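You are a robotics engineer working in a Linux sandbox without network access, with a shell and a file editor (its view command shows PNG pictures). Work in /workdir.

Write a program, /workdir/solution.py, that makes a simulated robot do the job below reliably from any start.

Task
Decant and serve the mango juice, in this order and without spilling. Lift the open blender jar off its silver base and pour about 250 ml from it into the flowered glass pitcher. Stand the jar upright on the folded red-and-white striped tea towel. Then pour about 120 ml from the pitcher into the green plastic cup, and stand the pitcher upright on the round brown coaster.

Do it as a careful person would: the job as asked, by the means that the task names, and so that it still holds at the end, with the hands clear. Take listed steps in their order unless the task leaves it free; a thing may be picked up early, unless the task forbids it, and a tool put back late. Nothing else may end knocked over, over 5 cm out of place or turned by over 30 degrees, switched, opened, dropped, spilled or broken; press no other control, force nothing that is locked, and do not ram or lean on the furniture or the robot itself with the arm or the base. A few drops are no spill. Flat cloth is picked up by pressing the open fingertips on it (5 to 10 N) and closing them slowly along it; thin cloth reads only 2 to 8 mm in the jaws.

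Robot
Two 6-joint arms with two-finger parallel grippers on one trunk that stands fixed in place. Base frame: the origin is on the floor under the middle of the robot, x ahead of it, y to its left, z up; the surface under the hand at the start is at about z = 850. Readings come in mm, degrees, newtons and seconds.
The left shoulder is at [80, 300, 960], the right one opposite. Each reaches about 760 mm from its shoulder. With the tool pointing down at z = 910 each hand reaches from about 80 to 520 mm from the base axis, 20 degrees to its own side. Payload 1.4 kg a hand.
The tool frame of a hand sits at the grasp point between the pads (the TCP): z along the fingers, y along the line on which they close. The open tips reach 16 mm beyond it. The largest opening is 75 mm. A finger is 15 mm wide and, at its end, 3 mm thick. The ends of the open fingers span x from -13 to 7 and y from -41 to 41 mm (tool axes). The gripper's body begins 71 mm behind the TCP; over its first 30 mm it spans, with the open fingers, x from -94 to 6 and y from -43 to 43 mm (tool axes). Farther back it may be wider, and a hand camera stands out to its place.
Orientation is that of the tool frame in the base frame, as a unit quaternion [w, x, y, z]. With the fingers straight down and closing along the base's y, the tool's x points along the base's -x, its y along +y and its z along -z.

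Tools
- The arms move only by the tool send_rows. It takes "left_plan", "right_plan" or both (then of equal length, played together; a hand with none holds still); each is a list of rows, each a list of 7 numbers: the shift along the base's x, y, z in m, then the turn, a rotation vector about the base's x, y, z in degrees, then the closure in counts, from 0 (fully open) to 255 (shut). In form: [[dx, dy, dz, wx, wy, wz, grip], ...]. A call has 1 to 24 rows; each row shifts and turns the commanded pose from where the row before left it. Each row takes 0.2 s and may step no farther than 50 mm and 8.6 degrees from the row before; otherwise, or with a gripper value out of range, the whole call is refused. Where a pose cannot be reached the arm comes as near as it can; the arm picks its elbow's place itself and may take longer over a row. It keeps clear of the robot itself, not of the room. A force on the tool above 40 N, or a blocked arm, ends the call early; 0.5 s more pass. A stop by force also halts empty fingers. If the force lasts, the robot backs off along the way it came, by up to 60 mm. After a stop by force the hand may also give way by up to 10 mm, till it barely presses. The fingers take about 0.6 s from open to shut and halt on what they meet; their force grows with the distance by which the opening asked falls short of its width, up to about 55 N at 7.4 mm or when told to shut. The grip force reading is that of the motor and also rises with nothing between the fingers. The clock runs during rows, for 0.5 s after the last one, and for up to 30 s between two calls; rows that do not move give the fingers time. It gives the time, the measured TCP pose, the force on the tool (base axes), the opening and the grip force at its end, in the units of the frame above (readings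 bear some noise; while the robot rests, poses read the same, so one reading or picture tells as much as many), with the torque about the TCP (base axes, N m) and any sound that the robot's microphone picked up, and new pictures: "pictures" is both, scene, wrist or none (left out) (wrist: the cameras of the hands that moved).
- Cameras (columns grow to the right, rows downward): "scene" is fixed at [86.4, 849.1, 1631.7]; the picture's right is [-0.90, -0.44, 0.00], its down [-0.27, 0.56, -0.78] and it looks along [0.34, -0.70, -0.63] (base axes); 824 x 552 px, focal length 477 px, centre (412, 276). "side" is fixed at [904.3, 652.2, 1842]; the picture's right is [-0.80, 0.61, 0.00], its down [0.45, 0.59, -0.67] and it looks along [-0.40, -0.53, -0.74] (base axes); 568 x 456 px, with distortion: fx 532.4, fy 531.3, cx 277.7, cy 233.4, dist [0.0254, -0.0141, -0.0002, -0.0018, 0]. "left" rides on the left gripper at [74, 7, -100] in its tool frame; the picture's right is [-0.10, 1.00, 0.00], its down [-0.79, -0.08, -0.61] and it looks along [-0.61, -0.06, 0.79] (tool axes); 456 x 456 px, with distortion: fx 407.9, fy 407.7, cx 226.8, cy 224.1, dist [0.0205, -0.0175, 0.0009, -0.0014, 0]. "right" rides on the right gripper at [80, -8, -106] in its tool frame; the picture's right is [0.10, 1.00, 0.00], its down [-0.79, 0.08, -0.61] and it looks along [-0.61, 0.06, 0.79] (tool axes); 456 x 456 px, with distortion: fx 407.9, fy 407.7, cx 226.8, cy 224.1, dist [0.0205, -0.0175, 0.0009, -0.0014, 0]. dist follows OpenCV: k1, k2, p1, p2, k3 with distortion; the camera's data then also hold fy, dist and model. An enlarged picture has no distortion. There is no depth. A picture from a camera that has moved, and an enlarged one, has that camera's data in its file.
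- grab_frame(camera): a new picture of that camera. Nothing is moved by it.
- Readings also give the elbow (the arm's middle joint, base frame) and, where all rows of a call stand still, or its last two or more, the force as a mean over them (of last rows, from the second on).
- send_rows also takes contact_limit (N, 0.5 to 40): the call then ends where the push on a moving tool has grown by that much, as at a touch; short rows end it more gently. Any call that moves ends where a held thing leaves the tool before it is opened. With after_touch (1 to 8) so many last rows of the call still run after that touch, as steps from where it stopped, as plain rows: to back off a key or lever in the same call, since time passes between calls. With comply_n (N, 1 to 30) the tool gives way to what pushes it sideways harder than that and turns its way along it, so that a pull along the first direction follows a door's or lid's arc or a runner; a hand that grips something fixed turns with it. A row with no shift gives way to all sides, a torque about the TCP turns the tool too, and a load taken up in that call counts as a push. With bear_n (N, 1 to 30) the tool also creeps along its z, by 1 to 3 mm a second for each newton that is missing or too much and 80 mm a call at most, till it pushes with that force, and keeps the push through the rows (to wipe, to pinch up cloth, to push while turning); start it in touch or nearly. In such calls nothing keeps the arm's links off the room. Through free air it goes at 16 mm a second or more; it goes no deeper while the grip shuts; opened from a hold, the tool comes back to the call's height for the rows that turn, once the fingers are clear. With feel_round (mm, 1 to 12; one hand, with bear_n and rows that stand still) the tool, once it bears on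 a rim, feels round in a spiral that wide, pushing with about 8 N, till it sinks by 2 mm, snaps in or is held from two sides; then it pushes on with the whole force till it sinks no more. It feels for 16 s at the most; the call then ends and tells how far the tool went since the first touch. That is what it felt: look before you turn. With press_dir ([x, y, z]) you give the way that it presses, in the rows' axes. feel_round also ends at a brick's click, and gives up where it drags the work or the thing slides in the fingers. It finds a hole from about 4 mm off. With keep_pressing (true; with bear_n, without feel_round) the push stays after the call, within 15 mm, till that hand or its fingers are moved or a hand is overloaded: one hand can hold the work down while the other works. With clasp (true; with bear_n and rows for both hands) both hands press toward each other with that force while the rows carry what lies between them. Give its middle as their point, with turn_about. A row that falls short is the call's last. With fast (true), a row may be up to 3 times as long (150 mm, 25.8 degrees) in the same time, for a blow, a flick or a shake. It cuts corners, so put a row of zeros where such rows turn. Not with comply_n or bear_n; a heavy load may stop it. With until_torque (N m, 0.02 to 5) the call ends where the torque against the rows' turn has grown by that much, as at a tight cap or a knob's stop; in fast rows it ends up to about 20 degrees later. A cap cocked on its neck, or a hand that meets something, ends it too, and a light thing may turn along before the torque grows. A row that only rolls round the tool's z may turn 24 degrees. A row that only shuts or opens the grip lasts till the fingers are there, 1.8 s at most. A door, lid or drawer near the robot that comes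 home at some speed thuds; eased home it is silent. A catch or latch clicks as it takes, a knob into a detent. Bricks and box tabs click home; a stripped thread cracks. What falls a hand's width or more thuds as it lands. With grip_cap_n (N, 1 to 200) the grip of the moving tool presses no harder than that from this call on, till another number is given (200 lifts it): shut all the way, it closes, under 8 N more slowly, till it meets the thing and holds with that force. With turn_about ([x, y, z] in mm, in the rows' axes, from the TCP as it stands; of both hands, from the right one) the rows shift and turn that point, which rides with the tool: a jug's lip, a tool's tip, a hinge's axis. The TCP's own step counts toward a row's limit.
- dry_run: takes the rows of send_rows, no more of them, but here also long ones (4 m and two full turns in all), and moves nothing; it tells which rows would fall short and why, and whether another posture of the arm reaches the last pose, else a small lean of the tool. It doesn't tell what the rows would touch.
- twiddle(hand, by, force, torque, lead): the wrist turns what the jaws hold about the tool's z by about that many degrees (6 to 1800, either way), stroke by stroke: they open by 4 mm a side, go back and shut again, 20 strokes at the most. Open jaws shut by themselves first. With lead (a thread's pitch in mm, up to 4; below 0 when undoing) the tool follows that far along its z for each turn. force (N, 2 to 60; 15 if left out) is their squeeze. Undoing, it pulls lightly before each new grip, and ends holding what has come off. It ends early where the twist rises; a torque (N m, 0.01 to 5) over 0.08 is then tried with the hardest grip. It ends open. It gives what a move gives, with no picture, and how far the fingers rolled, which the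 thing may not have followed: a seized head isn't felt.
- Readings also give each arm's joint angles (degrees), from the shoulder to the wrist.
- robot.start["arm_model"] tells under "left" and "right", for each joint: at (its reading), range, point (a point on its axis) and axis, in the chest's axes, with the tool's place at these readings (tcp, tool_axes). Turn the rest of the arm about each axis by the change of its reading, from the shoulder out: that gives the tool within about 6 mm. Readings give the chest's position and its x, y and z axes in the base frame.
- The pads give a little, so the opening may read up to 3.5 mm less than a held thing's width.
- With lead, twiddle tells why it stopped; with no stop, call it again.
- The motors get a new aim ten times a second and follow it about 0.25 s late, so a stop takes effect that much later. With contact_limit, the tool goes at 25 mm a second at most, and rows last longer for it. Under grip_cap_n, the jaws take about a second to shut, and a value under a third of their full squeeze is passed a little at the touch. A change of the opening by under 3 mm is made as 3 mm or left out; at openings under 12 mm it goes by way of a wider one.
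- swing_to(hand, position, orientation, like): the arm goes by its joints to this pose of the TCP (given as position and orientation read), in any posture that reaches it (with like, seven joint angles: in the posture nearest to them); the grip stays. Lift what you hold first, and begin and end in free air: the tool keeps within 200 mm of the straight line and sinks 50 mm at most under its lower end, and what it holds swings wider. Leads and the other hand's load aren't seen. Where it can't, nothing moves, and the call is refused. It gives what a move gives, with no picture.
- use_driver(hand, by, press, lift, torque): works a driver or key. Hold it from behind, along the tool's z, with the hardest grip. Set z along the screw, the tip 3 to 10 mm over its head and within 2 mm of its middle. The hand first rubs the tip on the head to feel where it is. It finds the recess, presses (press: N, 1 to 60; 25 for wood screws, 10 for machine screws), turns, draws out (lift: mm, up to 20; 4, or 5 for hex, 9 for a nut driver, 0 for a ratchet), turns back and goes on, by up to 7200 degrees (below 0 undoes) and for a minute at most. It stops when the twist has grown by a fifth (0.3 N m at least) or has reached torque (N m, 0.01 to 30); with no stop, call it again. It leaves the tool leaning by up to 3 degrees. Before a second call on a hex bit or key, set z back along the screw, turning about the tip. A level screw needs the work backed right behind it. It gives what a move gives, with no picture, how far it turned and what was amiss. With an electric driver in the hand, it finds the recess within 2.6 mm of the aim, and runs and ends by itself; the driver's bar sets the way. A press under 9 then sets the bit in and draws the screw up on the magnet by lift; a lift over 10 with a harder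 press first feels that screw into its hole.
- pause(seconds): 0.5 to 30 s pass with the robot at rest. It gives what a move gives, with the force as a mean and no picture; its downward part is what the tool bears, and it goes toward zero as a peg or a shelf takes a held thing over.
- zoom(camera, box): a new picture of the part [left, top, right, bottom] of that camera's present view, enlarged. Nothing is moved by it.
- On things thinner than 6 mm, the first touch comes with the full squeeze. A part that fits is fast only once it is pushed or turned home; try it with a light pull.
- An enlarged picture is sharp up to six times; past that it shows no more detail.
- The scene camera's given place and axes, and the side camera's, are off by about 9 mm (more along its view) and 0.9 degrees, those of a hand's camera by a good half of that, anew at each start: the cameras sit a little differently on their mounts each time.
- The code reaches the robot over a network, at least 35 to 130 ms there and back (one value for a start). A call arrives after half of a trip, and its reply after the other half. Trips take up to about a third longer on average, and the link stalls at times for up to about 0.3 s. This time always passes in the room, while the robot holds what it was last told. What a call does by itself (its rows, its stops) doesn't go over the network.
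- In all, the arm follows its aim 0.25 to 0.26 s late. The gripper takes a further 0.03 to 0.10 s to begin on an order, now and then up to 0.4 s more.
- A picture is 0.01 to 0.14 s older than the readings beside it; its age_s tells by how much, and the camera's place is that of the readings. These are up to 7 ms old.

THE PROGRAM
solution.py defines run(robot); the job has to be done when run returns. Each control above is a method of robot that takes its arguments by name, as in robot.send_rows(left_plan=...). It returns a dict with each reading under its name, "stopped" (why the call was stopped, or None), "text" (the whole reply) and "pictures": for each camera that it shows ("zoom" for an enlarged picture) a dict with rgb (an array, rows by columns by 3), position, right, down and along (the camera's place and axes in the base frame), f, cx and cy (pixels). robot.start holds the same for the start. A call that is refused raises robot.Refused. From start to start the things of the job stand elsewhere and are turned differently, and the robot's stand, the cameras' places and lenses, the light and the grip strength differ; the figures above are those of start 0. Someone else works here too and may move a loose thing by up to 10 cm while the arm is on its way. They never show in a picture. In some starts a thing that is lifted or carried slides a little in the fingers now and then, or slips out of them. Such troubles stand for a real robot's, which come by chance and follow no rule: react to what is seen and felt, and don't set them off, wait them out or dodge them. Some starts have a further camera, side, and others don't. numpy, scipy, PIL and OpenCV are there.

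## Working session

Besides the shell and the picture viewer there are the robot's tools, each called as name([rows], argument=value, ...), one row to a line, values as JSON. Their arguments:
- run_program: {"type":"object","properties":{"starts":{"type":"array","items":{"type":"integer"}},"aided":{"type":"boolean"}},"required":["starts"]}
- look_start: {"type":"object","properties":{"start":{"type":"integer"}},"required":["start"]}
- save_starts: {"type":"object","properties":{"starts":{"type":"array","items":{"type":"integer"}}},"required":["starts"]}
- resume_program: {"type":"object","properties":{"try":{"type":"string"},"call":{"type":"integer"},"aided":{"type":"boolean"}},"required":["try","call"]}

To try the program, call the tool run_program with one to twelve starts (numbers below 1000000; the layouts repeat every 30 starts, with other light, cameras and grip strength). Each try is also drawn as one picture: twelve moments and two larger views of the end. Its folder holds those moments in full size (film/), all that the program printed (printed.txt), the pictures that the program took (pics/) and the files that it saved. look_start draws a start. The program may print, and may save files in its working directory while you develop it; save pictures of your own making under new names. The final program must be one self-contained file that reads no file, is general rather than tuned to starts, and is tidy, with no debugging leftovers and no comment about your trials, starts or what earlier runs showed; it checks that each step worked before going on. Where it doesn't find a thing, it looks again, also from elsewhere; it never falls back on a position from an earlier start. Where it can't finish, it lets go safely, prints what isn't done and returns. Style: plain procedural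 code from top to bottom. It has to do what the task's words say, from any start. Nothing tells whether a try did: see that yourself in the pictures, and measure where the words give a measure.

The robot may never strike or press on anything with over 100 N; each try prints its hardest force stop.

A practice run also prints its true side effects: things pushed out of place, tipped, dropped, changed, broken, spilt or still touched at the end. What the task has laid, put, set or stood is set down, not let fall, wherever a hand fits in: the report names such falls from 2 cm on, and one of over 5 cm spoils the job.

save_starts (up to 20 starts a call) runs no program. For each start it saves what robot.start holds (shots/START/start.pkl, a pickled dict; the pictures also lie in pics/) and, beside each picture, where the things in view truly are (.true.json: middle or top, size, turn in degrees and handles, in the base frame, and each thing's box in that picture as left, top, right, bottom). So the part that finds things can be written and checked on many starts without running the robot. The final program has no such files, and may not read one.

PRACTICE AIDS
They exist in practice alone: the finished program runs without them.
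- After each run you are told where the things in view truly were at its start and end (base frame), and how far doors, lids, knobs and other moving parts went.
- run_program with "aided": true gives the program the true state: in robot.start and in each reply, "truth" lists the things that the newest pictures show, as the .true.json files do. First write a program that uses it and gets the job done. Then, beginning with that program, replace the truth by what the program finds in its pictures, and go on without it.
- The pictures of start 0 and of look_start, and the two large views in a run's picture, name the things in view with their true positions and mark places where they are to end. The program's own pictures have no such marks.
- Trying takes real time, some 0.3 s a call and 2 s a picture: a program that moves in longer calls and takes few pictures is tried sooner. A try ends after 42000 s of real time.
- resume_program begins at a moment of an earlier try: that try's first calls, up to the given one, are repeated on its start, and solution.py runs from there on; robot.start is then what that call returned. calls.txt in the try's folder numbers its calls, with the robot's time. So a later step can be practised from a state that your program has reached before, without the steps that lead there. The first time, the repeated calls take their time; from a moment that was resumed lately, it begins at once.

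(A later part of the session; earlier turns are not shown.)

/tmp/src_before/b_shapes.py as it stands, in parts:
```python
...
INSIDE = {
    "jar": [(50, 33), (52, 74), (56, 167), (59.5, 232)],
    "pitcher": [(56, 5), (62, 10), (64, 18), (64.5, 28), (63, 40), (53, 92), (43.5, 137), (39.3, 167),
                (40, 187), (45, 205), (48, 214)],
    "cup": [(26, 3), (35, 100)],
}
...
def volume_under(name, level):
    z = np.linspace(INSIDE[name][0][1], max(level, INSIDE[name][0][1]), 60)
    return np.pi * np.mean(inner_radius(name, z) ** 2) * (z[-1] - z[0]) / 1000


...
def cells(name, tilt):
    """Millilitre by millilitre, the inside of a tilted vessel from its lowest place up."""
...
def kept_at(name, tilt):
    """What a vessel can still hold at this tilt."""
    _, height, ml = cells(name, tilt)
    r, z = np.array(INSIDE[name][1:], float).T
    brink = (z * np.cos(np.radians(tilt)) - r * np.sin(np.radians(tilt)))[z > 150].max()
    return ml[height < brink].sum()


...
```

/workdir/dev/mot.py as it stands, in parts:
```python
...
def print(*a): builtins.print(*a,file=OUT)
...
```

```bash
cd /workdir && cat dev/dbg.py dev/fake.py dev/t_swing.py dev/pulses.py dev/resume.py dev/rp.py dev/ed.py dev/base.py; ls runs | tail -20; cat dev/x_tmp.py
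```

```text
# ======== development wrapper
import pickle, copy, time, io, traceback, builtins
from scipy.optimize import least_squares
NAMES={'jar':'blender jar','pitcher':'flowered glass pitcher','cup':'plastic cup','coaster':'coaster','towel':'folded tea towel'}
OBJ={'jar':([24,0,116],[104.8,0,150]),'pitcher':([16.5,0,108],[90.5,0,140])}
D={'truth':{},'fresh':{},'log':[],'out':io.StringIO(),'calls':0,'pics':0,'t':0,'depth':0}
def dprint(*a): builtins.print(f"[{D['calls']} t{D['t']:.0f}]"+' '*D['depth'],*a,file=D['out'])
def pose_of_truth(name,t):
    if name not in OBJ: return upright([*t['centre'][:2],850],t['yaw'])
    c,hd=[np.array(x,float) for x in OBJ[name]]; d=np.array(t['handles'][0])-t['centre']
    if t['tilt']==0:
        T=upright([0,0,0],t['yaw']); T[:3,3]=t['centre']-T[:3,:3]@c; T[2,3]=t['foot_top_z'][0]; return T
    best=None
    for ti in (t['tilt'],-t['tilt']):
      for dy in((0,) if abs(ti)<60 else (0,90,180,270)):
        R0=turn('z',t['yaw']+dy)@turn('y',-ti)
        def f(v):
            R=nudge(R0,np.r_[0,0,0,v])[:3,:3]
            return np.r_[R@(hd-c)-d,(np.degrees(np.arccos(R[2,2]))-t['tilt'])*1.5,100*(R[:2,0]-np.hypot(*R[:2,0])*turn('z',t['yaw'])[:2,0])]
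        s=least_squares(f,np.zeros(3)+.5)
        if best is None or s.cost<best[0]: best=(s.cost,nudge(R0,np.r_[0,0,0,s.x]))
    T=best[1]; T[:3,3]=t['centre']-T[:3,:3]@c
    return T
def snapshot(): return copy.deepcopy({k:v for k,v in S.items() if k not in('robot','lens','random')})
class Spy:
    def __init__(s,robot): s.r=robot; s.start=robot.start; s.Refused=robot.Refused
    def __getattr__(s,m):
        def call(**kw):
            t1=time.time(); r=getattr(s.r,m)(**kw); t1=time.time()-t1; D['calls']+=1; D['t']=r.get('time_s',D['t'])
            e={'call':D['calls'],'real':t1,'m':m,'t':D['t'],'stack':[f.name for f in traceback.extract_stack()[:-1] if f.name in globals()],'reply':{k:v for k,v in r.items() if k not in('text','pictures','arm_model')}}
            if m=='zoom':
                D['pics']+=1; p=dict(r['pictures']['zoom']); p['png']=cv2.imencode('.png',p.pop('rgb'))[1]; e.update(view=p,camera=kw['camera'],S=snapshot())
            else:
                e['arms']={h:{k:S[h][k] for k in('aim','command','load','trim','holds')} for h in HANDS}; e['kw']=kw
                e['held']={h:S['pose'][S[h]['holds']] for h in HANDS if S[h]['holds']}; e['off']={h:S['pose'][h] for h in HANDS}
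                for h in e['held']:
                    if r[h+'_grip_force']<30 or abs(r[h+'_gripper_width']-S[h]['width'])>0.5: dprint('GRIP',h,r[h+'_gripper_width'],r[h+'_grip_force'])
                if r.get('stopped'): dprint('STOP',r['text'][:300])
                elif 'ound' in r.get('text',''): dprint('SOUND',[l for l in r['text'].splitlines() if 'ound' in l])
            D['log'].append(e); return r
        return call
def fmt(r):
    if isinstance(r,(float,np.floating)): return f'{r:.1f}'
    if isinstance(r,(str,int,bool,np.bool_)): return str(r)
    return ''
def traced(f):
    def g(*a,**k):
        dprint('>',f.__name__,*filter(None,map(fmt,a))); D['depth']+=1
        try: r=f(*a,**k)
        except Exception as x: dprint('<!',f.__name__,repr(x)[:200]); raise
        finally: D['depth']-=1
        if isinstance(r,(bool,np.bool_)) and not r: dprint('<',f.__name__,r)
        return r
    return g
for _n in 'unsettle seek_level raise_clear check_hold find_in_jaws reach_grasp grip_and_lift let_go shift_pitcher inspect pick_up pour stand survey approach regain put_aside find_again pour_once watch_pour'.split():
    if _n in globals(): globals()[_n]=traced(globals()[_n])
def wrap(f):
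    old=globals()[f.__name__[2:]]; globals()[f.__name__[2:]]=lambda *a,**k: f(old,*a,**k)
@wrap
def w_take_fit(f,fit):
    r=f(fit); D.setdefault('sc',[]).append(f"{fit['score']:.0f}"); return r
@wrap
def w_recognised(f,name,views):
    a=located(name); D['sc']=[]; r=f(name,views); d=between(a,located(name)); h=S['parent'][name]
    dprint('  see',name,'held' if h else '',' '.join(v['camera'][:2]+s for v,s in zip(views,D['sc'])),'' if r else 'UNSEEN',f"d{size(d[:3]):.0f}/{size(d[3:]):.1f}",'BIG' if size(d[:3])>12 or size(d[3:])>5 and name in HANDLE else '',f"tilt {tilt_of(located(name)):.1f} w{S[h]['width']} slid {Rotation.from_matrix((S['pose'][name]@S[h]['grasp'])[:3,:3]).as_euler('YZX',degrees=True).round().astype(int).tolist()}" if h else ''); return r
@wrap
def w_candidates(f,name,*a):
    r=f(name,*a); dprint('  cand',name,[(round(s),*p[:2].round().astype(int).tolist()) for s,p in r[:6]]); return r
@wrap
def w_find_handle(f,name,*a):
    r=f(name,*a); dprint('  handle',name,r,round(yaw_of(located(name))),place(located(name)).round()); return r
@wrap
def w_level_in(f,v,name):
    r=f(v,name); ray=unit(place(located(v['camera']+' camera')-located(name))); dprint('  level',name,v['camera'],f"L{r[0]:.1f} c{r[1]:.2f} lo{r[2]:.0f} el{np.degrees(np.arcsin(ray[2])):.0f} V{volume_under(name,r[0]):.0f}"); return r
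@wrap
def w_take_level(f,name,into,*a):
    p=S['juice'][into]; r=f(name,into,*a); dprint(f"  POURED {into} model {p:.0f} -> {S['juice'][into]:.0f} back {S['held back']:.0f} sd {S['doubt']**.5:.0f} left {S['juice'][name]:.0f}"); return r
@wrap
def w_move_to_look(f,*a):
    r=f(*a)
    if not r: dprint('  NO VIEWPOINT',a[0])
    return r
@wrap
def w_run(f,robot):
    t0=time.process_time(); t1=time.time()
    try: f(Spy(robot))
    except Exception: dprint(traceback.format_exc()); raise
    finally:
        dprint('cpu',round(time.process_time()-t0),'real',round(time.time()-t1),'pics',D['pics'],{k:round(v) for k,v in S['juice'].items()})
        if not D.get('replay'):
            pickle.dump({'log':D['log'],'start':{k:v for k,v in robot.start.items()},'lens':{c:{k:v for k,v in l.items() if k!='rgb'} for c,l in S['lens'].items()}},open('log.pkl','wb')); open('out.txt','w').write(D['out'].getvalue())
"kinematic stand-in for the robot, to shake out the planning"
import sys,pickle,json,glob,os; sys.path.insert(0,'/workdir/dev')
for f in sorted(glob.glob('/workdir/src/[a-h]_*.py')): exec(compile(open(f).read(),f,'exec'))
from truth import things
class Fake:
    class Refused(Exception): pass
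    def __init__(s,k):
        s.start=pickle.load(open(f'/workdir/shots/{k}/start.pkl','rb')); s.T=things(k); s.t=0; D['T']=s.T
    def reply(s):
        r={'stopped':None,'time_s':s.t}
        for h in HANDS:
            T=tool_at(h,S[h]['aim']); q=Rotation.from_matrix(T[:3,:3]).as_quat()
            r.update({h+'_position':place(T),h+'_orientation':[q[3],*q[:3]],h+'_gripper_width':max(S[h]['opening'],12),h+'_grip_force':50,h+'_joint angles':np.insert(S[h]['aim'],2,0)})
        return r
    def send_rows(s,**k):
        rows=k.get('left_plan') or k['right_plan']; s.t+=.2*len(rows)+.5
        return s.reply()
    def pause(s,seconds): s.t+=seconds; return s.reply()
    def zoom(s,camera,box): return dict(pictures={'zoom':dict(rgb=np.zeros((4,4,3),np.uint8))})
def check_fingers(h): pass
def recognised(n,v): return True
def fit_to(*a): return dict(score=0,points=0)
def juice_in(n,v):
    if n=='cup' and 'LO' not in D['v']:
        D['v']+=' LO'
        for c,l in S['lens'].items():
            if c!=S['parent']['pitcher']: D['v']+=f" {c[:2]}{level_in(dict(l,camera=c,widths={h:S[h]['width'] for h in HANDS}),n)[2]:.0f}"
    return [(S['juice'][n],8)] if n!='cup' or os.environ.get('CUP','1')=='1' else []
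def true(n): return pose_of_truth(n,D['T'][NAMES[n]])
def candidates(n,v,a,z):
    if n=='glass': return [(20,np.r_[place(true('jar'))[:2]+d,850]) for d in [(-155,-330),(-165,-450),(-150,-570),(-140,-700)]]
    return [(50,place(true(n)))]
def find_handle(n,v): S['pose'][n]=true(n); return True
exec(open('/workdir/dev/dbg.py').read()); D['replay']=True
@wrap
def w_send(f,h,P,L):
    n,g=holding(h); st=[x.name for x in traceback.extract_stack() if x.name in globals() and x.name[:2]!='w_']
    A=standing('towel','coaster','blender' if n=='jar' else '')
    if 'blender' not in S['found']: A={m:true(m) for m in('jar','pitcher','cup')}
    fr=room(h,np.array(P),A,n,g,NO_LOAD,other_arm(h)).min()
    if fr<0 and not {'reach_grasp','grip_and_lift','let_go'}&set(st): D['v']+=f"\n   tight {h} {fr:.1f} {joint_room(h,P).min():.1f} { {k:round(float(gap(*moving_balls(h,np.array(P),n,g),{k:T}).min())) for k,T in A.items()} } arm {ball_gap(*moving_balls(h,np.array(P),n,g),*other_arm(h)).min():.0f} {room(h,np.array(P),A,n,g,NO_LOAD,other_arm(h)).round()} {st[-6:-1]}"
    if np.abs(np.diff(np.vstack([S[h]['aim'],P]),axis=0)).max()>15: D['v']+=f"\n   jump {h} {st[-6:-1]}"
    f(h,P,L)
@wrap
def w_move_to_look(f,h,P,e,d,b,avoid=None):
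    r=f(h,P,e,d,b,avoid); C=located(h+' camera'); ray=P.mean(0)-place(C)
    if avoid or not r: D['v']+=f" | {h[0]} {r and ''}v{in_sight(h,C,P,b).mean():.2f} el{np.degrees(np.arcsin(-unit(ray)[2])):.0f} d{size(ray):.0f}"
    return r
@wrap
def w_route(f,h,g):
    try: return f(h,g)
    except GiveUp:
        n,gr=holding(h); Q=np.stack([S[h]['aim'],g]); D['v']+=f"\n  route fail {h} {room(h,Q,standing(),n,gr,NO_LOAD,other_arm(h)).round(1)} {headroom(h,Q).round(1)} {place(located(h)).round()} {place(tool_at(h,g)).round()} {[x.name for x in traceback.extract_stack() if x.name in globals() and x.name[:2]!='w_'][-4:]}"; raise
def job(k):
    D.update(v='',log=[],out=io.StringIO(),calls=0,pics=0); run(Fake(k)); o=D['out'].getvalue().splitlines()
    print(k,D['v'],[l.split(']')[1].strip() for l in o if '<' in l] or '','shift',sum('> shift' in l for l in o),o[-1].split('{')[0],flush=True)
if __name__=='__main__':
    from multiprocessing import Pool
    with Pool(2) as p: p.map(job,list(map(int,sys.argv[1:])),1)
exec(open('/workdir/dev/base.py').read())
import copy,time
NAMES={'jar':'blender jar','pitcher':'flowered glass pitcher'}
def load(run,calls):
    L=logof(run); E=[e for e in L['log'] if e['call'] in calls and e['m']=='zoom']
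    S.clear(); S.update(copy.deepcopy(E[0]['S']),lens=L['lens'],random=np.random.default_rng(1))
    views=[dict(e['view'],rgb=cv2.imdecode(e['view']['png'],1),camera=e['camera'],read=S['read'],old=False,widths={h:S[h]['width'] for h in HANDS}) for e in E]
    for v in views: v['size']=np.array(v['rgb'].shape[1::-1])
    tr=[e['reply']['truth'] for e in L['log'] if e['call']<calls[0] and e['m']!='zoom' and 'truth' in e['reply']]
    return views,tr[-1] if tr else []
if __name__=='__main__':
  for run,calls in (('013_start0',[294]),('013_start0',[294,295]),('013_start0',[294,295,296]),('013_start0',[311,312,313]),('013_start0',[327,328,329]),('013_start0',[327,328,329,330]),('013_start10',[260]),('013_start10',[260,261]),('013_start10',[260,261,262]),('013_start10',[266]),('013_start10',[266,267]),('013_start10',[266,267,268]),('013_start12',[106]),('013_start12',[106,107])):
    views,tr=load(run,calls); h=[h for h in HANDS if S[h]['holds']][0]; name=S[h]['holds']
    t=time.time(); r=recognised(name,views); t=time.time()-t
    d=Rotation.from_matrix((S['pose'][name]@S[h]['grasp'])[:3,:3]).as_euler('YZX',degrees=True)
    print(run,calls,r,'rot',d,'rod',(carry(S['pose'][name],place(S[h]['grasp'])[None]))[0],'tilt',tilt_of(located(name)).round(),'centre',carry(located(name),[[16.5,0,108]] if name=='pitcher' else [[24,0,116]])[0].round(),[(x['tilt'],x['centre']) for x in tr if x['name']==NAMES[name]],[(v['camera'][:2],round(f['score']),round(float(f['share']),2)) for v in views for f in [fit_to(v,name,name)]],f'{t:.1f}s')
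exec(open('/workdir/dev/base.py').read())
import re
NAMES={'jar':'blender jar','pitcher':'flowered glass pitcher'}
for run in sys.argv[1:]:
    L=logof(run)['log']; out=open(glob.glob(f'/workdir/runs/{run}')[0]+'/out.txt').read()
    print(run,re.findall(r'\[\d\d t\d+\] +level jar (\w+) L([\d.]+) c([\d.]+)',out))
    prev=None
    for k,e in enumerate(L):
        if e['m']=='pause' and 'pour_once' in e['stack'] and L[k+1]['m']=='send_rows':
            h=[h for h in HANDS if e['arms'][h]['holds']][0]; name=e['arms'][h]['holds']
            def tl(e): return tilt_of(tool_at(h,e['arms'][h]['aim'])@e['held'][h]),tilt_of(tool_at(h,np.delete(e['reply'][h+'_joint angles'],2)+e['off'][h])@e['held'][h]),[t['tilt'] for t in e['reply'].get('truth',[]) if t['name']==NAMES[name]]
            lv=re.findall(r'\[(\d+) t\d+\] +level (\w+) (\w+) L([\d.]+) c([\d.]+)',out); c=min(int(l[0]) for l in lv if int(l[0])>e['call'])
            a,b,d=tl(L[k-2]),tl(L[k-1]),tl(e)
            print(f"  {e['call']} {name} pre {a[0]:.1f}->{a[1]:.1f} {a[2]} top {b[0]:.1f}->{b[1]:.1f} {b[2]} after {d[1]:.1f} {d[2]} t {L[k-1]['t']-L[k-2]['t']:.1f} real {[round(L[k+j]['real']) for j in (-2,-1,0,1,2)]}",[(l[2][:2],float(l[3])) for l in lv if int(l[0])==c and float(l[4])>.3])
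# resume.py RUN CALL EXPFILE : solution.py = src + dbg + restored state + experiment
import sys,glob,pickle,base64,zlib
run,call,exp=sys.argv[1],int(sys.argv[2]),sys.argv[3]
L=pickle.load(open(glob.glob(f'/workdir/runs/{run}')[0]+'/log.pkl','rb'))
e=[e for e in L['log'] if e['call']==call][0]; assert e['m']=='zoom',e['m']
import numpy as np
def plain(x):
    if isinstance(x,np.ndarray): return ('__nd__',x.tolist())
    if isinstance(x,np.generic): return x.item()
    if isinstance(x,dict): return {k:plain(v) for k,v in x.items()}
    if isinstance(x,(list,tuple)): return type(x)(plain(v) for v in x)
    return x
blob=base64.b64encode(zlib.compress(pickle.dumps(plain((e['S'],L['lens']))))).decode()
src=''.join(open(f).read() for f in sorted(glob.glob('/workdir/src/[a-h]_*.py')))
state=f'''
import base64,zlib,pickle
np.set_printoptions(precision=1,suppress=True,linewidth=200)
def unplain(x):
    if isinstance(x,tuple) and len(x)==2 and isinstance(x[0],str) and x[0]=='__nd__': return np.array(x[1])
    if isinstance(x,dict): return {{k:unplain(v) for k,v in x.items()}}
    if isinstance(x,(list,tuple)): return type(x)(unplain(v) for v in x)
    return x
def run(robot):
    st,lens=unplain(pickle.loads(zlib.decompress(base64.b64decode("{blob}"))))
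    S.clear(); S.update(st,lens=lens,robot=robot,random=np.random.default_rng(1)); D['calls']={call}
    experiment()
'''
open('/workdir/solution.py','w').write(src+state+open('/workdir/'+exp).read()+open('/workdir/dev/dbg.py').read())
"replay a logged run with the run's own solution.py (or the current source), watching the filter"
import sys,pickle,glob,numpy as np,cv2
np.set_printoptions(precision=1,suppress=True,linewidth=220)
RUN=glob.glob(f'/workdir/runs/{sys.argv[1]}')[0]; UNTIL=int(sys.argv[2])
if 'own' in sys.argv: exec(open(RUN+'/solution.py').read())
else: exec(''.join(open(f).read() for f in sorted(glob.glob('/workdir/src/[a-h]_*.py')))+open('/workdir/dev/dbg.py').read())
D['replay']=True; LOG=pickle.load(open(RUN+'/log.pkl','rb'))
class End(BaseException): pass
class Replay:
    class Refused(Exception): pass
    def __init__(s): s.start=LOG['start']; s.k=0; s.truth={t['name']:t for t in s.start.get('truth',[])}
    def __getattr__(s,m):
        def call(**kw):
            if s.k>=min(UNTIL,len(LOG['log'])): raise End
            e=LOG['log'][s.k]; s.k+=1
            if e['m']!=m: dprint('OUT OF STEP',m,e['m']); raise End
            s.truth.update({t['name']:t for t in e['reply'].get('truth') or []})
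            r=dict(e['reply'],text='')
            if m=='zoom': r['pictures']={'zoom':dict({k:v for k,v in e['view'].items() if k!='png'},rgb=cv2.imdecode(e['view']['png'],1))}; r['pictures']['zoom']['call']=e['call']
            return r
        return call
R=Replay()
def errs():
    return ' '.join(f"{n[:3]}{between(pose_of_truth(n,R.truth[NAMES[n]]),located(n))[:3].round().astype(int).tolist()}" for n in NAMES if n in S['found'] and NAMES[n] in R.truth and not S['parent'][n])
@wrap
def w_fit_to(f,view,name,shape,more=0.):
    r=f(view,name,shape,more); r.update(who=(view['camera'],view.get('call'),shape),view=view,name=name); return r
@wrap
def w_take_fit(f,fit):
    if fit['score']>=SEEN and 'd' in fit:
        cov=fit['H']@S['cov']@fit['H'].T+MODEL_ERROR; m=fit['d']@inv(cov)@fit['d']
    r=f(fit)
    if r and 'v' in sys.argv: dprint('     fit',*fit['who'],f"s{fit['score']:.0f} sh{fit['share']:.2f} n{fit['points']} m{m:.1f}",fit['d'],errs())
    return r
if __name__=='__main__':
    try: run(R)
    except End: pass
    print(D['out'].getvalue())
def sub(path,*pairs):
    path='/workdir/'+path; s=open(path).read()
    for a,b in pairs:
        assert a in s,(path,a[:60]); s=s.replace(a,b)
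    open(path,'w').write(s)
def cut(path,a,b,new):
    path='/workdir/'+path; s=open(path).read(); i=s.index(a); j=s.index(b,i) if b else len(s); open(path,'w').write(s[:i]+new+s[j:])
import glob,pickle,sys,numpy as np
np.set_printoptions(precision=1,suppress=True,linewidth=200)
exec(''.join(open(f).read() for f in sorted(glob.glob('/workdir/src/[a-h]_*.py'))))
def logof(d): return pickle.load(open(glob.glob(f'/workdir/runs/{d}')[0]+'/log.pkl','rb'))
017_start27
018_start27
019_start27
020_start27
021_start27
022_start27
023_start10
024_start10
025_start30
025_start31
025_start53
025_start57
026_start38
026_start43
026_start50
026_start52
026_start59
026_start60
026_start61
026_start83

Z,DEPTH,PITCH,ROLL=124,18,5,3
def true_of(name):
    t=[t for t in D['log'][-1]['reply']['truth'] if t['name']==NAMES[name]][0]
    return pose_of_truth(name,t),t
def show(tag,hand,grasp):
    wait(0.5); T,t=true_of('pitcher'); M=inv(located(hand))@T; P=inv(grasp)
    pt=place(grasp)+grasp[:3,2]*-DEPTH
    print(tag,'t',D['t'],'w',S[hand]['width'],'g',S[hand]['squeeze'],'foot',t['foot_top_z'][0],'tilt',t['tilt'],'rot(tool xyz)',between(P,M)[3:],'rod',(carry(M,[pt])-carry(P,[pt]))[0])
def send(hand,postures,loads):
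    st=play(hand,rows_for(hand,postures,loads))
    if st: print('STOP',st)
def experiment():
    hand,name='left','pitcher'
    grasp=shift(90+0.06*(Z-100)+1,0,Z)@turn('y',ROLL)@pointing(-90,PITCH)@shift(z=DEPTH)
    assert reach_grasp(hand,name,grasp)
    show('open',hand,grasp)
    arm=S[hand]
    set_jaws(hand,0.0); relax(hand)
    arm.update(holds=name,gripped=arm['width'],grasp=grasp,taken=located(name)); hang(name,hand); doubt(name,grip_spread(name,3,2)); look([hand],name)
    show('shut',hand,grasp)
    for share in (0.35,0.6,0.8,1): slide(hand,shift(z=1.5)@aimed(hand),load=share*load_of(name,holding(hand)[1]),rows=4)
    show('borne',hand,grasp)
    slide(hand,shift(z=19)@aimed(hand),pace=0.2); print(S[hand]['width'],S[hand]['squeeze']); [show('22',hand,grasp) for _ in range(4)]; snap(hand)
    slide(hand,shift(z=128)@aimed(hand),pace=0.45); show('150',hand,grasp); snap(hand)
    wait(5); show('wait',hand,grasp)
    for k in range(2):
        slide(hand,shift(0,80,30)@aimed(hand),pace=0.9); slide(hand,shift(0,-80,-30)@aimed(hand),pace=0.9); show('moved',hand,grasp)
    snap(hand); snap('side',outline_of(name),100)
```

```bash
cd /workdir && export OMP_NUM_THREADS=1 && python3 dev/pulses.py 026_start{38,43,50,52,59,60,61,83} 025_start{30,31,53,57}; grep -E "POURED" runs/026*/out.txt runs/025*/out.txt; sed -n '/\[31[0-9] /,$p' runs/026_start50/out.txt | cut -c1-200 | head -60
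```

```text
026_start38 [('scene', '74.4', '0.58'), ('side', '75.4', '0.35'), ('left', '77.8', '0.55')]
  183 jar pre 70.4->70.1 [71] top 80.2->80.2 [81] after 80.2 [81] t 3.4 real [128, 542, 359, 412, 19] [('le', 21.7), ('sc', 21.4), ('si', 22.0)]
  195 jar pre 73.2->73.0 [73] top 82.8->82.5 [82] after 82.6 [82] t 3.4 real [88, 368, 332, 371, 27] [('le', 25.4), ('sc', 25.2), ('si', 24.2)]
  317 pitcher pre 83.3->82.9 [83] top 93.2->93.0 [93] after 93.0 [93] t 3.4 real [111, 241, 113, 161, 4] [('si', 47.0)]
  328 pitcher pre 84.9->84.7 [85] top 94.6->94.2 [94] after 94.3 [94] t 3.5 real [48, 179, 84, 104, 4] [('si', 56.8)]
026_start43 [('scene', '73.1', '0.42'), ('side', '71.0', '0.62'), ('left', '69.5', '0.46')]
  184 jar pre 72.2->72.6 [72] top 81.3->81.4 [81] after 81.4 [81] t 3.1 real [122, 489, 299, 336, 6] [('ri', 20.8)]
  196 jar pre 75.2->75.6 [75] top 84.3->84.3 [84] after 84.3 [84] t 3.2 real [100, 365, 297, 322, 59] [('ri', 25.2)]
  328 pitcher pre 83.2->83.3 [85] top 92.6->92.5 [94] after 92.5 [94] t 3.1 real [129, 233, 118, 166, 4] [('ri', 54.5), ('sc', 51.7), ('si', 52.3)]
026_start50 [('scene', '73.4', '0.33'), ('side', '72.5', '0.52'), ('left', '72.0', '0.62')]
  222 jar pre 71.6->72.4 [72] top 80.3->80.5 [80] after 80.4 [80] t 2.9 real [112, 452, 358, 351, 6] [('ri', 17.9), ('sc', 18.2)]
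  234 jar pre 75.6->76.5 [76] top 84.2->84.1 [84] after 84.1 [84] t 3.0 real [124, 417, 323, 343, 27] [('ri', 25.8), ('sc', 26.0)]
026_start52 [('scene', '75.5', '0.34'), ('side', '73.7', '0.61'), ('right', '78.4', '0.57')]
  114 jar pre 70.4->70.5 [70] top 79.7->79.4 [79] after 79.2 [79] t 3.2 real [54, 317, 349, 425, 5] [('le', 18.0), ('sc', 17.2), ('si', 17.4)]
  126 jar pre 74.1->73.9 [74] top 83.8->83.7 [83] after 83.7 [83] t 3.4 real [112, 470, 341, 398, 5] [('le', 26.1), ('sc', 25.1), ('si', 26.5)]
  292 pitcher pre 82.6->82.3 [83] top 92.4->92.1 [93] after 92.1 [93] t 3.3 real [106, 234, 111, 149, 4] [('sc', 44.4)]
  304 pitcher pre 84.5->84.4 [85] top 94.0->93.9 [95] after 93.9 [95] t 3.1 real [61, 173, 86, 97, 5] [('le', 58.5), ('sc', 58.7), ('si', 58.0)]
026_start59 [('scene', '71.4', '0.65'), ('side', '71.4', '0.40'), ('right', '75.8', '0.57')]
  167 jar pre 71.9->72.5 [73] top 80.8->80.6 [81] after 80.5 [81] t 3.3 real [91, 503, 341, 386, 15] [('le', 21.7), ('sc', 20.4), ('si', 19.8)]
  179 jar pre 74.1->74.7 [75] top 83.1->83.4 [84] after 83.4 [84] t 3.2 real [99, 371, 325, 361, 4] [('le', 26.0), ('sc', 25.6), ('si', 24.3)]
  300 pitcher pre 83.1->83.1 [83] top 92.6->92.4 [92] after 92.3 [92] t 3.2 real [91, 228, 171, 161, 4] []
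  347 pitcher pre 85.5->85.8 [86] top 94.7->95.2 [95] after 95.2 [95] t 3.2 real [74, 172, 100, 114, 4] [('le', 60.7), ('sc', 60.4), ('si', 60.4)]
026_start60 [('scene', '73.8', '0.71'), ('side', '74.0', '0.42'), ('left', '78.8', '0.46')]
  174 jar pre 71.1->71.7 [72] top 79.9->80.1 [80] after 80.1 [80] t 3.2 real [121, 498, 350, 373, 7] [('ri', 20.8), ('sc', 17.8), ('si', 17.5)]
  186 jar pre 74.3->75.3 [75] top 82.8->83.3 [82] after 83.2 [82] t 3.0 real [114, 348, 315, 363, 6] [('ri', 24.5), ('sc', 22.3)]
  313 pitcher pre 84.1->84.0 [83] top 93.7->93.1 [92] after 93.1 [92] t 3.1 real [89, 244, 132, 166, 4] [('le', 34.1), ('sc', 35.9)]
  325 pitcher pre 87.4->87.2 [87] top 97.0->96.2 [96] after 96.2 [96] t 3.3 real [66, 189, 92, 101, 4] [('le', 57.4), ('sc', 56.5), ('si', 56.5)]
026_start61 [('scene', '72.0', '0.74'), ('side', '71.5', '0.44'), ('right', '75.2', '0.61')]
  165 jar pre 71.8->71.3 [71] top 81.8->81.4 [81] after 81.4 [80] t 3.4 real [124, 513, 354, 407, 7] [('le', 19.3), ('sc', 18.1)]
  177 jar pre 86.0->85.3 [85] top 96.2->94.4 [94] after 94.4 [94] t 3.4 real [255, 630, 232, 159, 18] [('le', 31.1), ('sc', 27.8)]
  297 pitcher pre 80.3->80.5 [80] top 89.7->89.9 [91] after 90.6 [92] t 3.2 real [80, 227, 160, 160, 4] [('le', 56.2), ('sc', 56.6)]
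026_start83 [('scene', '67.8', '0.62'), ('side', '74.0', '0.42'), ('left', '72.3', '0.48')]
  173 jar pre 71.4->71.7 [72] top 80.7->80.6 [81] after 80.6 [81] t 3.2 real [122, 494, 362, 408, 39] [('le', 20.9), ('sc', 9.7)]
  185 jar pre 74.2->74.7 [75] top 83.2->83.5 [84] after 83.5 [84] t 3.2 real [117, 373, 330, 378, 27] [('le', 26.5), ('sc', 21.5)]
  304 pitcher pre 82.4->81.9 [82] top 92.3->91.6 [91] after 91.5 [91] t 3.4 real [108, 241, 127, 200, 4] [('ri', 40.7), ('sc', 40.1)]
  316 pitcher pre 84.4->83.9 [84] top 94.3->93.7 [94] after 93.7 [94] t 3.3 real [68, 188, 84, 81, 4] [('ri', 54.9), ('sc', 55.0), ('si', 55.4)]
025_start30 [('scene', '75.9', '0.38'), ('side', '74.0', '0.62'), ('left', '78.7', '0.60')]
  227 jar pre 70.2->70.2 [69] top 79.8->79.3 [78] after 79.3 [78] t 3.1 real [40, 139, 105, 106, 4] [('ri', 16.6), ('sc', 16.2), ('si', 15.8)]
  239 jar pre 74.9->74.8 [74] top 84.4->84.0 [83] after 84.0 [83] t 3.2 real [41, 140, 104, 127, 10] [('ri', 26.4), ('sc', 25.9), ('si', 25.0)]
025_start31 [('scene', '171.4', '0.14'), ('side', '69.5', '0.44'), ('right', '67.7', '0.59')]
  175 jar pre 72.9->72.6 [72] top 82.7->82.0 [81] after 82.0 [81] t 3.4 real [40, 153, 103, 117, 4] [('le', 20.7), ('sc', 15.4)]
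  187 jar pre 86.0->85.6 [86] top 95.9->94.4 [95] after 94.4 [95] t 3.4 real [66, 186, 71, 31, 10] [('le', 31.3), ('sc', 24.8)]
  322 pitcher pre 83.7->83.0 [82] top 93.8->93.6 [92] after 93.7 [93] t 3.4 real [34, 103, 68, 115, 4] [('le', 63.1)]
025_start53 [('scene', '73.8', '0.44'), ('side', '71.3', '0.69'), ('left', '94.9', '0.41')]
  188 jar pre 71.5->71.7 [72] top 80.8->80.9 [81] after 81.0 [81] t 3.1 real [44, 135, 105, 125, 5] [('le', 18.6), ('si', 18.1)]
  200 jar pre 76.1->75.8 [76] top 85.8->85.8 [86] after 85.8 [86] t 3.4 real [32, 128, 102, 126, 7] [('le', 26.2)]
025_start57 [('scene', '72.2', '0.48'), ('side', '139.0', '0.07'), ('left', '73.9', '0.57')]
  128 jar pre 71.3->71.4 [71] top 80.7->79.8 [80] after 79.8 [80] t 3.1 real [38, 150, 111, 123, 4] [('ri', 18.9), ('si', 19.1)]
  140 jar pre 74.3->74.9 [75] top 83.2->83.5 [83] after 83.5 [83] t 3.2 real [32, 115, 96, 122, 12] [('ri', 26.1), ('si', 25.8)]
  264 pitcher pre 82.8->82.4 [83] top 92.7->92.1 [92] after 92.1 [92] t 3.4 real [33, 90, 50, 57, 3] [('ri', 42.7)]
  307 pitcher pre 85.1->84.5 [84] top 95.1->94.8 [94] after 94.8 [94] t 3.4 real [46, 94, 52, 75, 5] [('ri', 52.9), ('sc', 53.0), ('si', 53.4)]
runs/026_start38/out.txt:[192 t245]    POURED pitcher model 203 -> 202 back 24 sd 8 left 151
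runs/026_start38/out.txt:[204 t260]    POURED pitcher model 259 -> 249 back 34 sd 7 left 104
runs/026_start38/out.txt:[325 t401]    POURED cup model 99 -> 107 back 56 sd 7 left 142
runs/026_start38/out.txt:[336 t416]    POURED cup model 127 -> 134 back 48 sd 6 left 115
runs/026_start43/out.txt:[193 t252]    POURED pitcher model 185 -> 189 back 18 sd 11 left 116
runs/026_start43/out.txt:[205 t266]    POURED pitcher model 253 -> 250 back 21 sd 10 left 56
runs/026_start43/out.txt:[337 t407]    POURED cup model 93 -> 122 back 34 sd 4 left 127
runs/026_start50/out.txt:[231 t273]    POURED pitcher model 177 -> 159 back 40 sd 9 left 163
runs/026_start50/out.txt:[243 t287]    POURED pitcher model 242 -> 252 back 31 sd 9 left 70
runs/026_start52/out.txt:[123 t168]    POURED pitcher model 176 -> 153 back 45 sd 8 left 201
runs/026_start52/out.txt:[135 t182]    POURED pitcher model 262 -> 259 back 48 sd 7 left 95
runs/026_start52/out.txt:[256 t314]    POURED cup model 0 -> 0 back 64 sd 15 left 259
runs/026_start52/out.txt:[266 t327]     POURED cup model 0 -> 0 back 64 sd 15 left 259
runs/026_start52/out.txt:[271 t337]     POURED cup model 0 -> -2 back 66 sd 10 left 261
runs/026_start52/out.txt:[301 t375]    POURED cup model 92 -> 99 back 59 sd 6 left 160
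runs/026_start52/out.txt:[313 t389]    POURED cup model 127 -> 141 back 45 sd 3 left 118
runs/026_start59/out.txt:[176 t221]    POURED pitcher model 170 -> 188 back 5 sd 8 left 126
runs/026_start59/out.txt:[188 t236]    POURED pitcher model 256 -> 252 back 9 sd 7 left 62
runs/026_start59/out.txt:[309 t375]    POURED cup model 91 -> 91 back 64 sd 16 left 161
runs/026_start59/out.txt:[319 t387]     POURED cup model 91 -> 91 back 64 sd 16 left 161
runs/026_start59/out.txt:[323 t391]     POURED cup model 91 -> 88 back 67 sd 9 left 164
runs/026_start59/out.txt:[356 t437]    POURED cup model 130 -> 148 back 49 sd 3 left 104
runs/026_start60/out.txt:[183 t226]    POURED pitcher model 180 -> 174 back 28 sd 9 left 160
runs/026_start60/out.txt:[195 t240]    POURED pitcher model 249 -> 236 back 41 sd 9 left 98
runs/026_start60/out.txt:[322 t387]    POURED cup model 88 -> 77 back 75 sd 5 left 159
runs/026_start60/out.txt:[334 t401]    POURED cup model 119 -> 135 back 59 sd 4 left 101
runs/026_start61/out.txt:[174 t225]    POURED pitcher model 196 -> 171 back 47 sd 9 left 144
runs/026_start61/out.txt:[186 t242]    POURED pitcher model 260 -> 296 back 11 sd 9 left 20
runs/026_start61/out.txt:[306 t384]    POURED cup model 101 -> 135 back 30 sd 4 left 161
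runs/026_start83/out.txt:[182 t237]    POURED pitcher model 187 -> 190 back 19 sd 11 left 135
runs/026_start83/out.txt:[194 t251]    POURED pitcher model 257 -> 262 back 14 sd 10 left 64
runs/026_start83/out.txt:[313 t396]    POURED cup model 87 -> 90 back 61 sd 4 left 172
runs/026_start83/out.txt:[325 t410]    POURED cup model 126 -> 131 back 55 sd 4 left 131
runs/025_start30/out.txt:[236 t330]    POURED pitcher model 182 -> 140 back 64 sd 8 left 218
runs/025_start30/out.txt:[248 t345]    POURED pitcher model 252 -> 256 back 61 sd 7 left 102
runs/025_start31/out.txt:[184 t246]    POURED pitcher model 182 -> 169 back 35 sd 9 left 119
runs/025_start31/out.txt:[196 t263]    POURED pitcher model 243 -> 243 back 36 sd 12 left 44
runs/025_start31/out.txt:[330 t429]    POURED cup model 104 -> 152 back 16 sd 5 left 91
runs/025_start53/out.txt:[197 t229]    POURED pitcher model 195 -> 168 back 49 sd 10 left 155
runs/025_start53/out.txt:[209 t244]    POURED pitcher model 263 -> 261 back 50 sd 10 left 62
runs/025_start57/out.txt:[137 t186]    POURED pitcher model 168 -> 168 back 23 sd 8 left 161
runs/025_start57/out.txt:[149 t200]    POURED pitcher model 255 -> 257 back 21 sd 8 left 72
runs/025_start57/out.txt:[273 t349]    POURED cup model 92 -> 92 back 64 sd 16 left 164
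runs/025_start57/out.txt:[284 t367]     POURED cup model 92 -> 90 back 66 sd 7 left 166
runs/025_start57/out.txt:[316 t410]    POURED cup model 130 -> 127 back 69 sd 4 left 130
[311 t369]     see pitcher  ri16  d0/0.0  
[312 t370]  > grip_and_lift right pitcher 22.0
[314 t372]     see pitcher held ri14  d3/0.5  tilt 0.3 w12.2 slid [0, 0, 0]
[319 t380]   > check_hold right
[322 t380]      see pitcher held ri14 sc22 si6  d8/0.9  tilt 0.9 w12.2 slid [0, 0, 1]
[322 t380] > raise_clear right
[323 t384]  GRIP right 13.4 60.0
[323 t384]  > check_hold right
[326 t384]   > find_in_jaws pitcher 10.0
[326 t384]   < find_in_jaws False
[326 t384]     see pitcher held ri-16 sc-44 si-32 UNSEEN d0/0.0  tilt 3.8 w13.4 slid [0, 0, 1]
[331 t392]   > find_in_jaws pitcher 10.0
[331 t392]   < find_in_jaws False
[331 t392]     see pitcher held le-41 ri-16 sc-44 si-31 UNSEEN d0/0.0  tilt 3.9 w13.4 slid [0, 0, 1]
[338 t408]   > find_in_jaws pitcher 10.0
[338 t408]   < find_in_jaws False
[338 t408]     see pitcher held le-39 ri-16 sc-46 si-31 UNSEEN d0/0.0  tilt 4.1 w13.4 slid [0, 0, 1]
[340 t419]   <! check_hold GiveUp('cannot see the pitcher in the hand')
[340 t419]  <! raise_clear GiveUp('cannot see the pitcher in the hand')
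[340 t419] > put_aside right
[340 t419]  > raise_clear right
[348 t427]  > find_in_jaws pitcher 10.0
[348 t427]  < find_in_jaws False
[348 t427]    see pitcher held ri-14 sc-46 si-28 UNSEEN d0/0.0  tilt 9.5 w13.4 slid [0, 0, 1]
[348 t427]  > let_go right
[353 t442]   <! let_go Stopped('the pitcher does not come down on its place')
[353 t442]  <! put_aside Stopped('the pitcher does not come down on its place')
[353 t442] cpu 87 real 3664 pics 187 {'jar': 70, 'pitcher': 252, 'cup': 0}
```

```bash
cd /workdir && export OMP_NUM_THREADS=1 && cat > /tmp/k.py <<'E'
exec(open('/workdir/dev/base.py').read())
def kept2(name, tilt):
    points, height, ml = cells(name, tilt)
    r, z = np.array([p for p in INSIDE[name] if p[1] > 150]).T
    brinks = z * np.cos(np.radians(tilt)) - r * np.sin(np.radians(tilt))
    return ml[(height < brinks.max()) & (points[:, 2] < z[brinks.argmax()])].sum()
for n in ('jar','pitcher'):
    print(n,[(t,round(kept_at(n,t)),round(kept2(n,t))) for t in range(70,104,1)])
def tk(n,v):
    tilts=np.arange(101,30,-2.0); return np.interp(v,[kept2(n,t) for t in tilts],tilts)
P=[(249,93.0,47.0),(249,94.3,56.8),(250,92.5,52.8),(259,92.1,44.4),(259,93.9,58.4),(252,95.2,60.5),(236,93.1,35),(236,96.2,56.8),(296,90.6,56.4),(262,91.5,40.4),(262,93.7,55.1),(296,93.7,63.1),(257,92.1,42.7),(257,94.8,53.1)]
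print([round(t-tk('pitcher',v-volume_under('cup',l)),1) for v,t,l in P])
J=[(353,80.2,21.7),(353,82.6,25.2),(305,81.4,20.8),(305,84.3,25.2),(322,80.4,18),(322,84.1,25.9),(354,79.2,17.6),(354,83.7,26),(314,80.5,20.9),(314,83.4,25.6),(334,80.1,19),(334,83.2,24),(315,81.4,19),(325,80.6,20.9),(325,83.5,26.5),(358,79.3,16.3),(358,84,26),(288,82,19),(323,81,18.5),(323,85.8,26.2),(329,79.8,19),(329,83.5,26)]
print([round(t-tk('jar',v-volume_under('pitcher',l)),1) for v,t,l in J])
E
python3 /tmp/k.py
```

```text
jar [(70, 469, 469), (71, 430, 430), (72, 393, 393), (73, 356, 356), (74, 320, 320), (75, 287, 287), (76, 255, 255), (77, 222, 222), (78, 190, 190), (79, 161, 161), (80, 134, 134), (81, 107, 107), (82, 83, 83), (83, 60, 60), (84, 41, 41), (85, 23, 23), (86, 10, 10), (87, 1, 1), (88, 0, 0), (89, 2, 0), (90, 2, 0), (91, 3, 0), (92, 5, 0), (93, 7, 0), (94, 8, 0), (95, 10, 0), (96, 12, 0), (97, 14, 0), (98, 16, 0), (99, 19, 0), (100, 21, 0), (101, 23, 0), (102, 26, 0), (103, 29, 0)]
pitcher [(70, 773, 773), (71, 729, 729), (72, 685, 685), (73, 645, 645), (74, 604, 604), (75, 567, 567), (76, 531, 530), (77, 500, 500), (78, 467, 467), (79, 435, 434), (80, 404, 403), (81, 372, 371), (82, 343, 341), (83, 313, 311), (84, 284, 282), (85, 256, 254), (86, 228, 226), (87, 203, 200), (88, 178, 175), (89, 158, 154), (90, 129, 126), (91, 119, 114), (92, 103, 97), (93, 86, 79), (94, 71, 63), (95, 57, 48), (96, 45, 35), (97, 34, 23), (98, 25, 13), (99, 19, 5), (100, 15, 1), (101, 15, 0), (102, 16, 0), (103, 18, 0)]
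[np.float64(3.3), np.float64(3.2), np.float64(2.0), np.float64(3.2), np.float64(3.0), np.float64(3.6), np.float64(4.4), np.float64(4.3), np.float64(1.8), np.float64(3.3), np.float64(3.5), np.float64(4.0), np.float64(3.4), np.float64(4.6)]
[np.float64(0.8), np.float64(1.5), np.float64(0.7), np.float64(1.2), np.float64(1.6), np.float64(1.3), np.float64(1.6), np.float64(2.2), np.float64(0.1), np.float64(0.5), np.float64(1.3), np.float64(2.0), np.float64(1.9), np.float64(0.6), np.float64(0.5), np.float64(2.4), np.float64(2.7), np.float64(1.5), np.float64(2.0), np.float64(2.9), np.float64(0.8), np.float64(1.0)]
```

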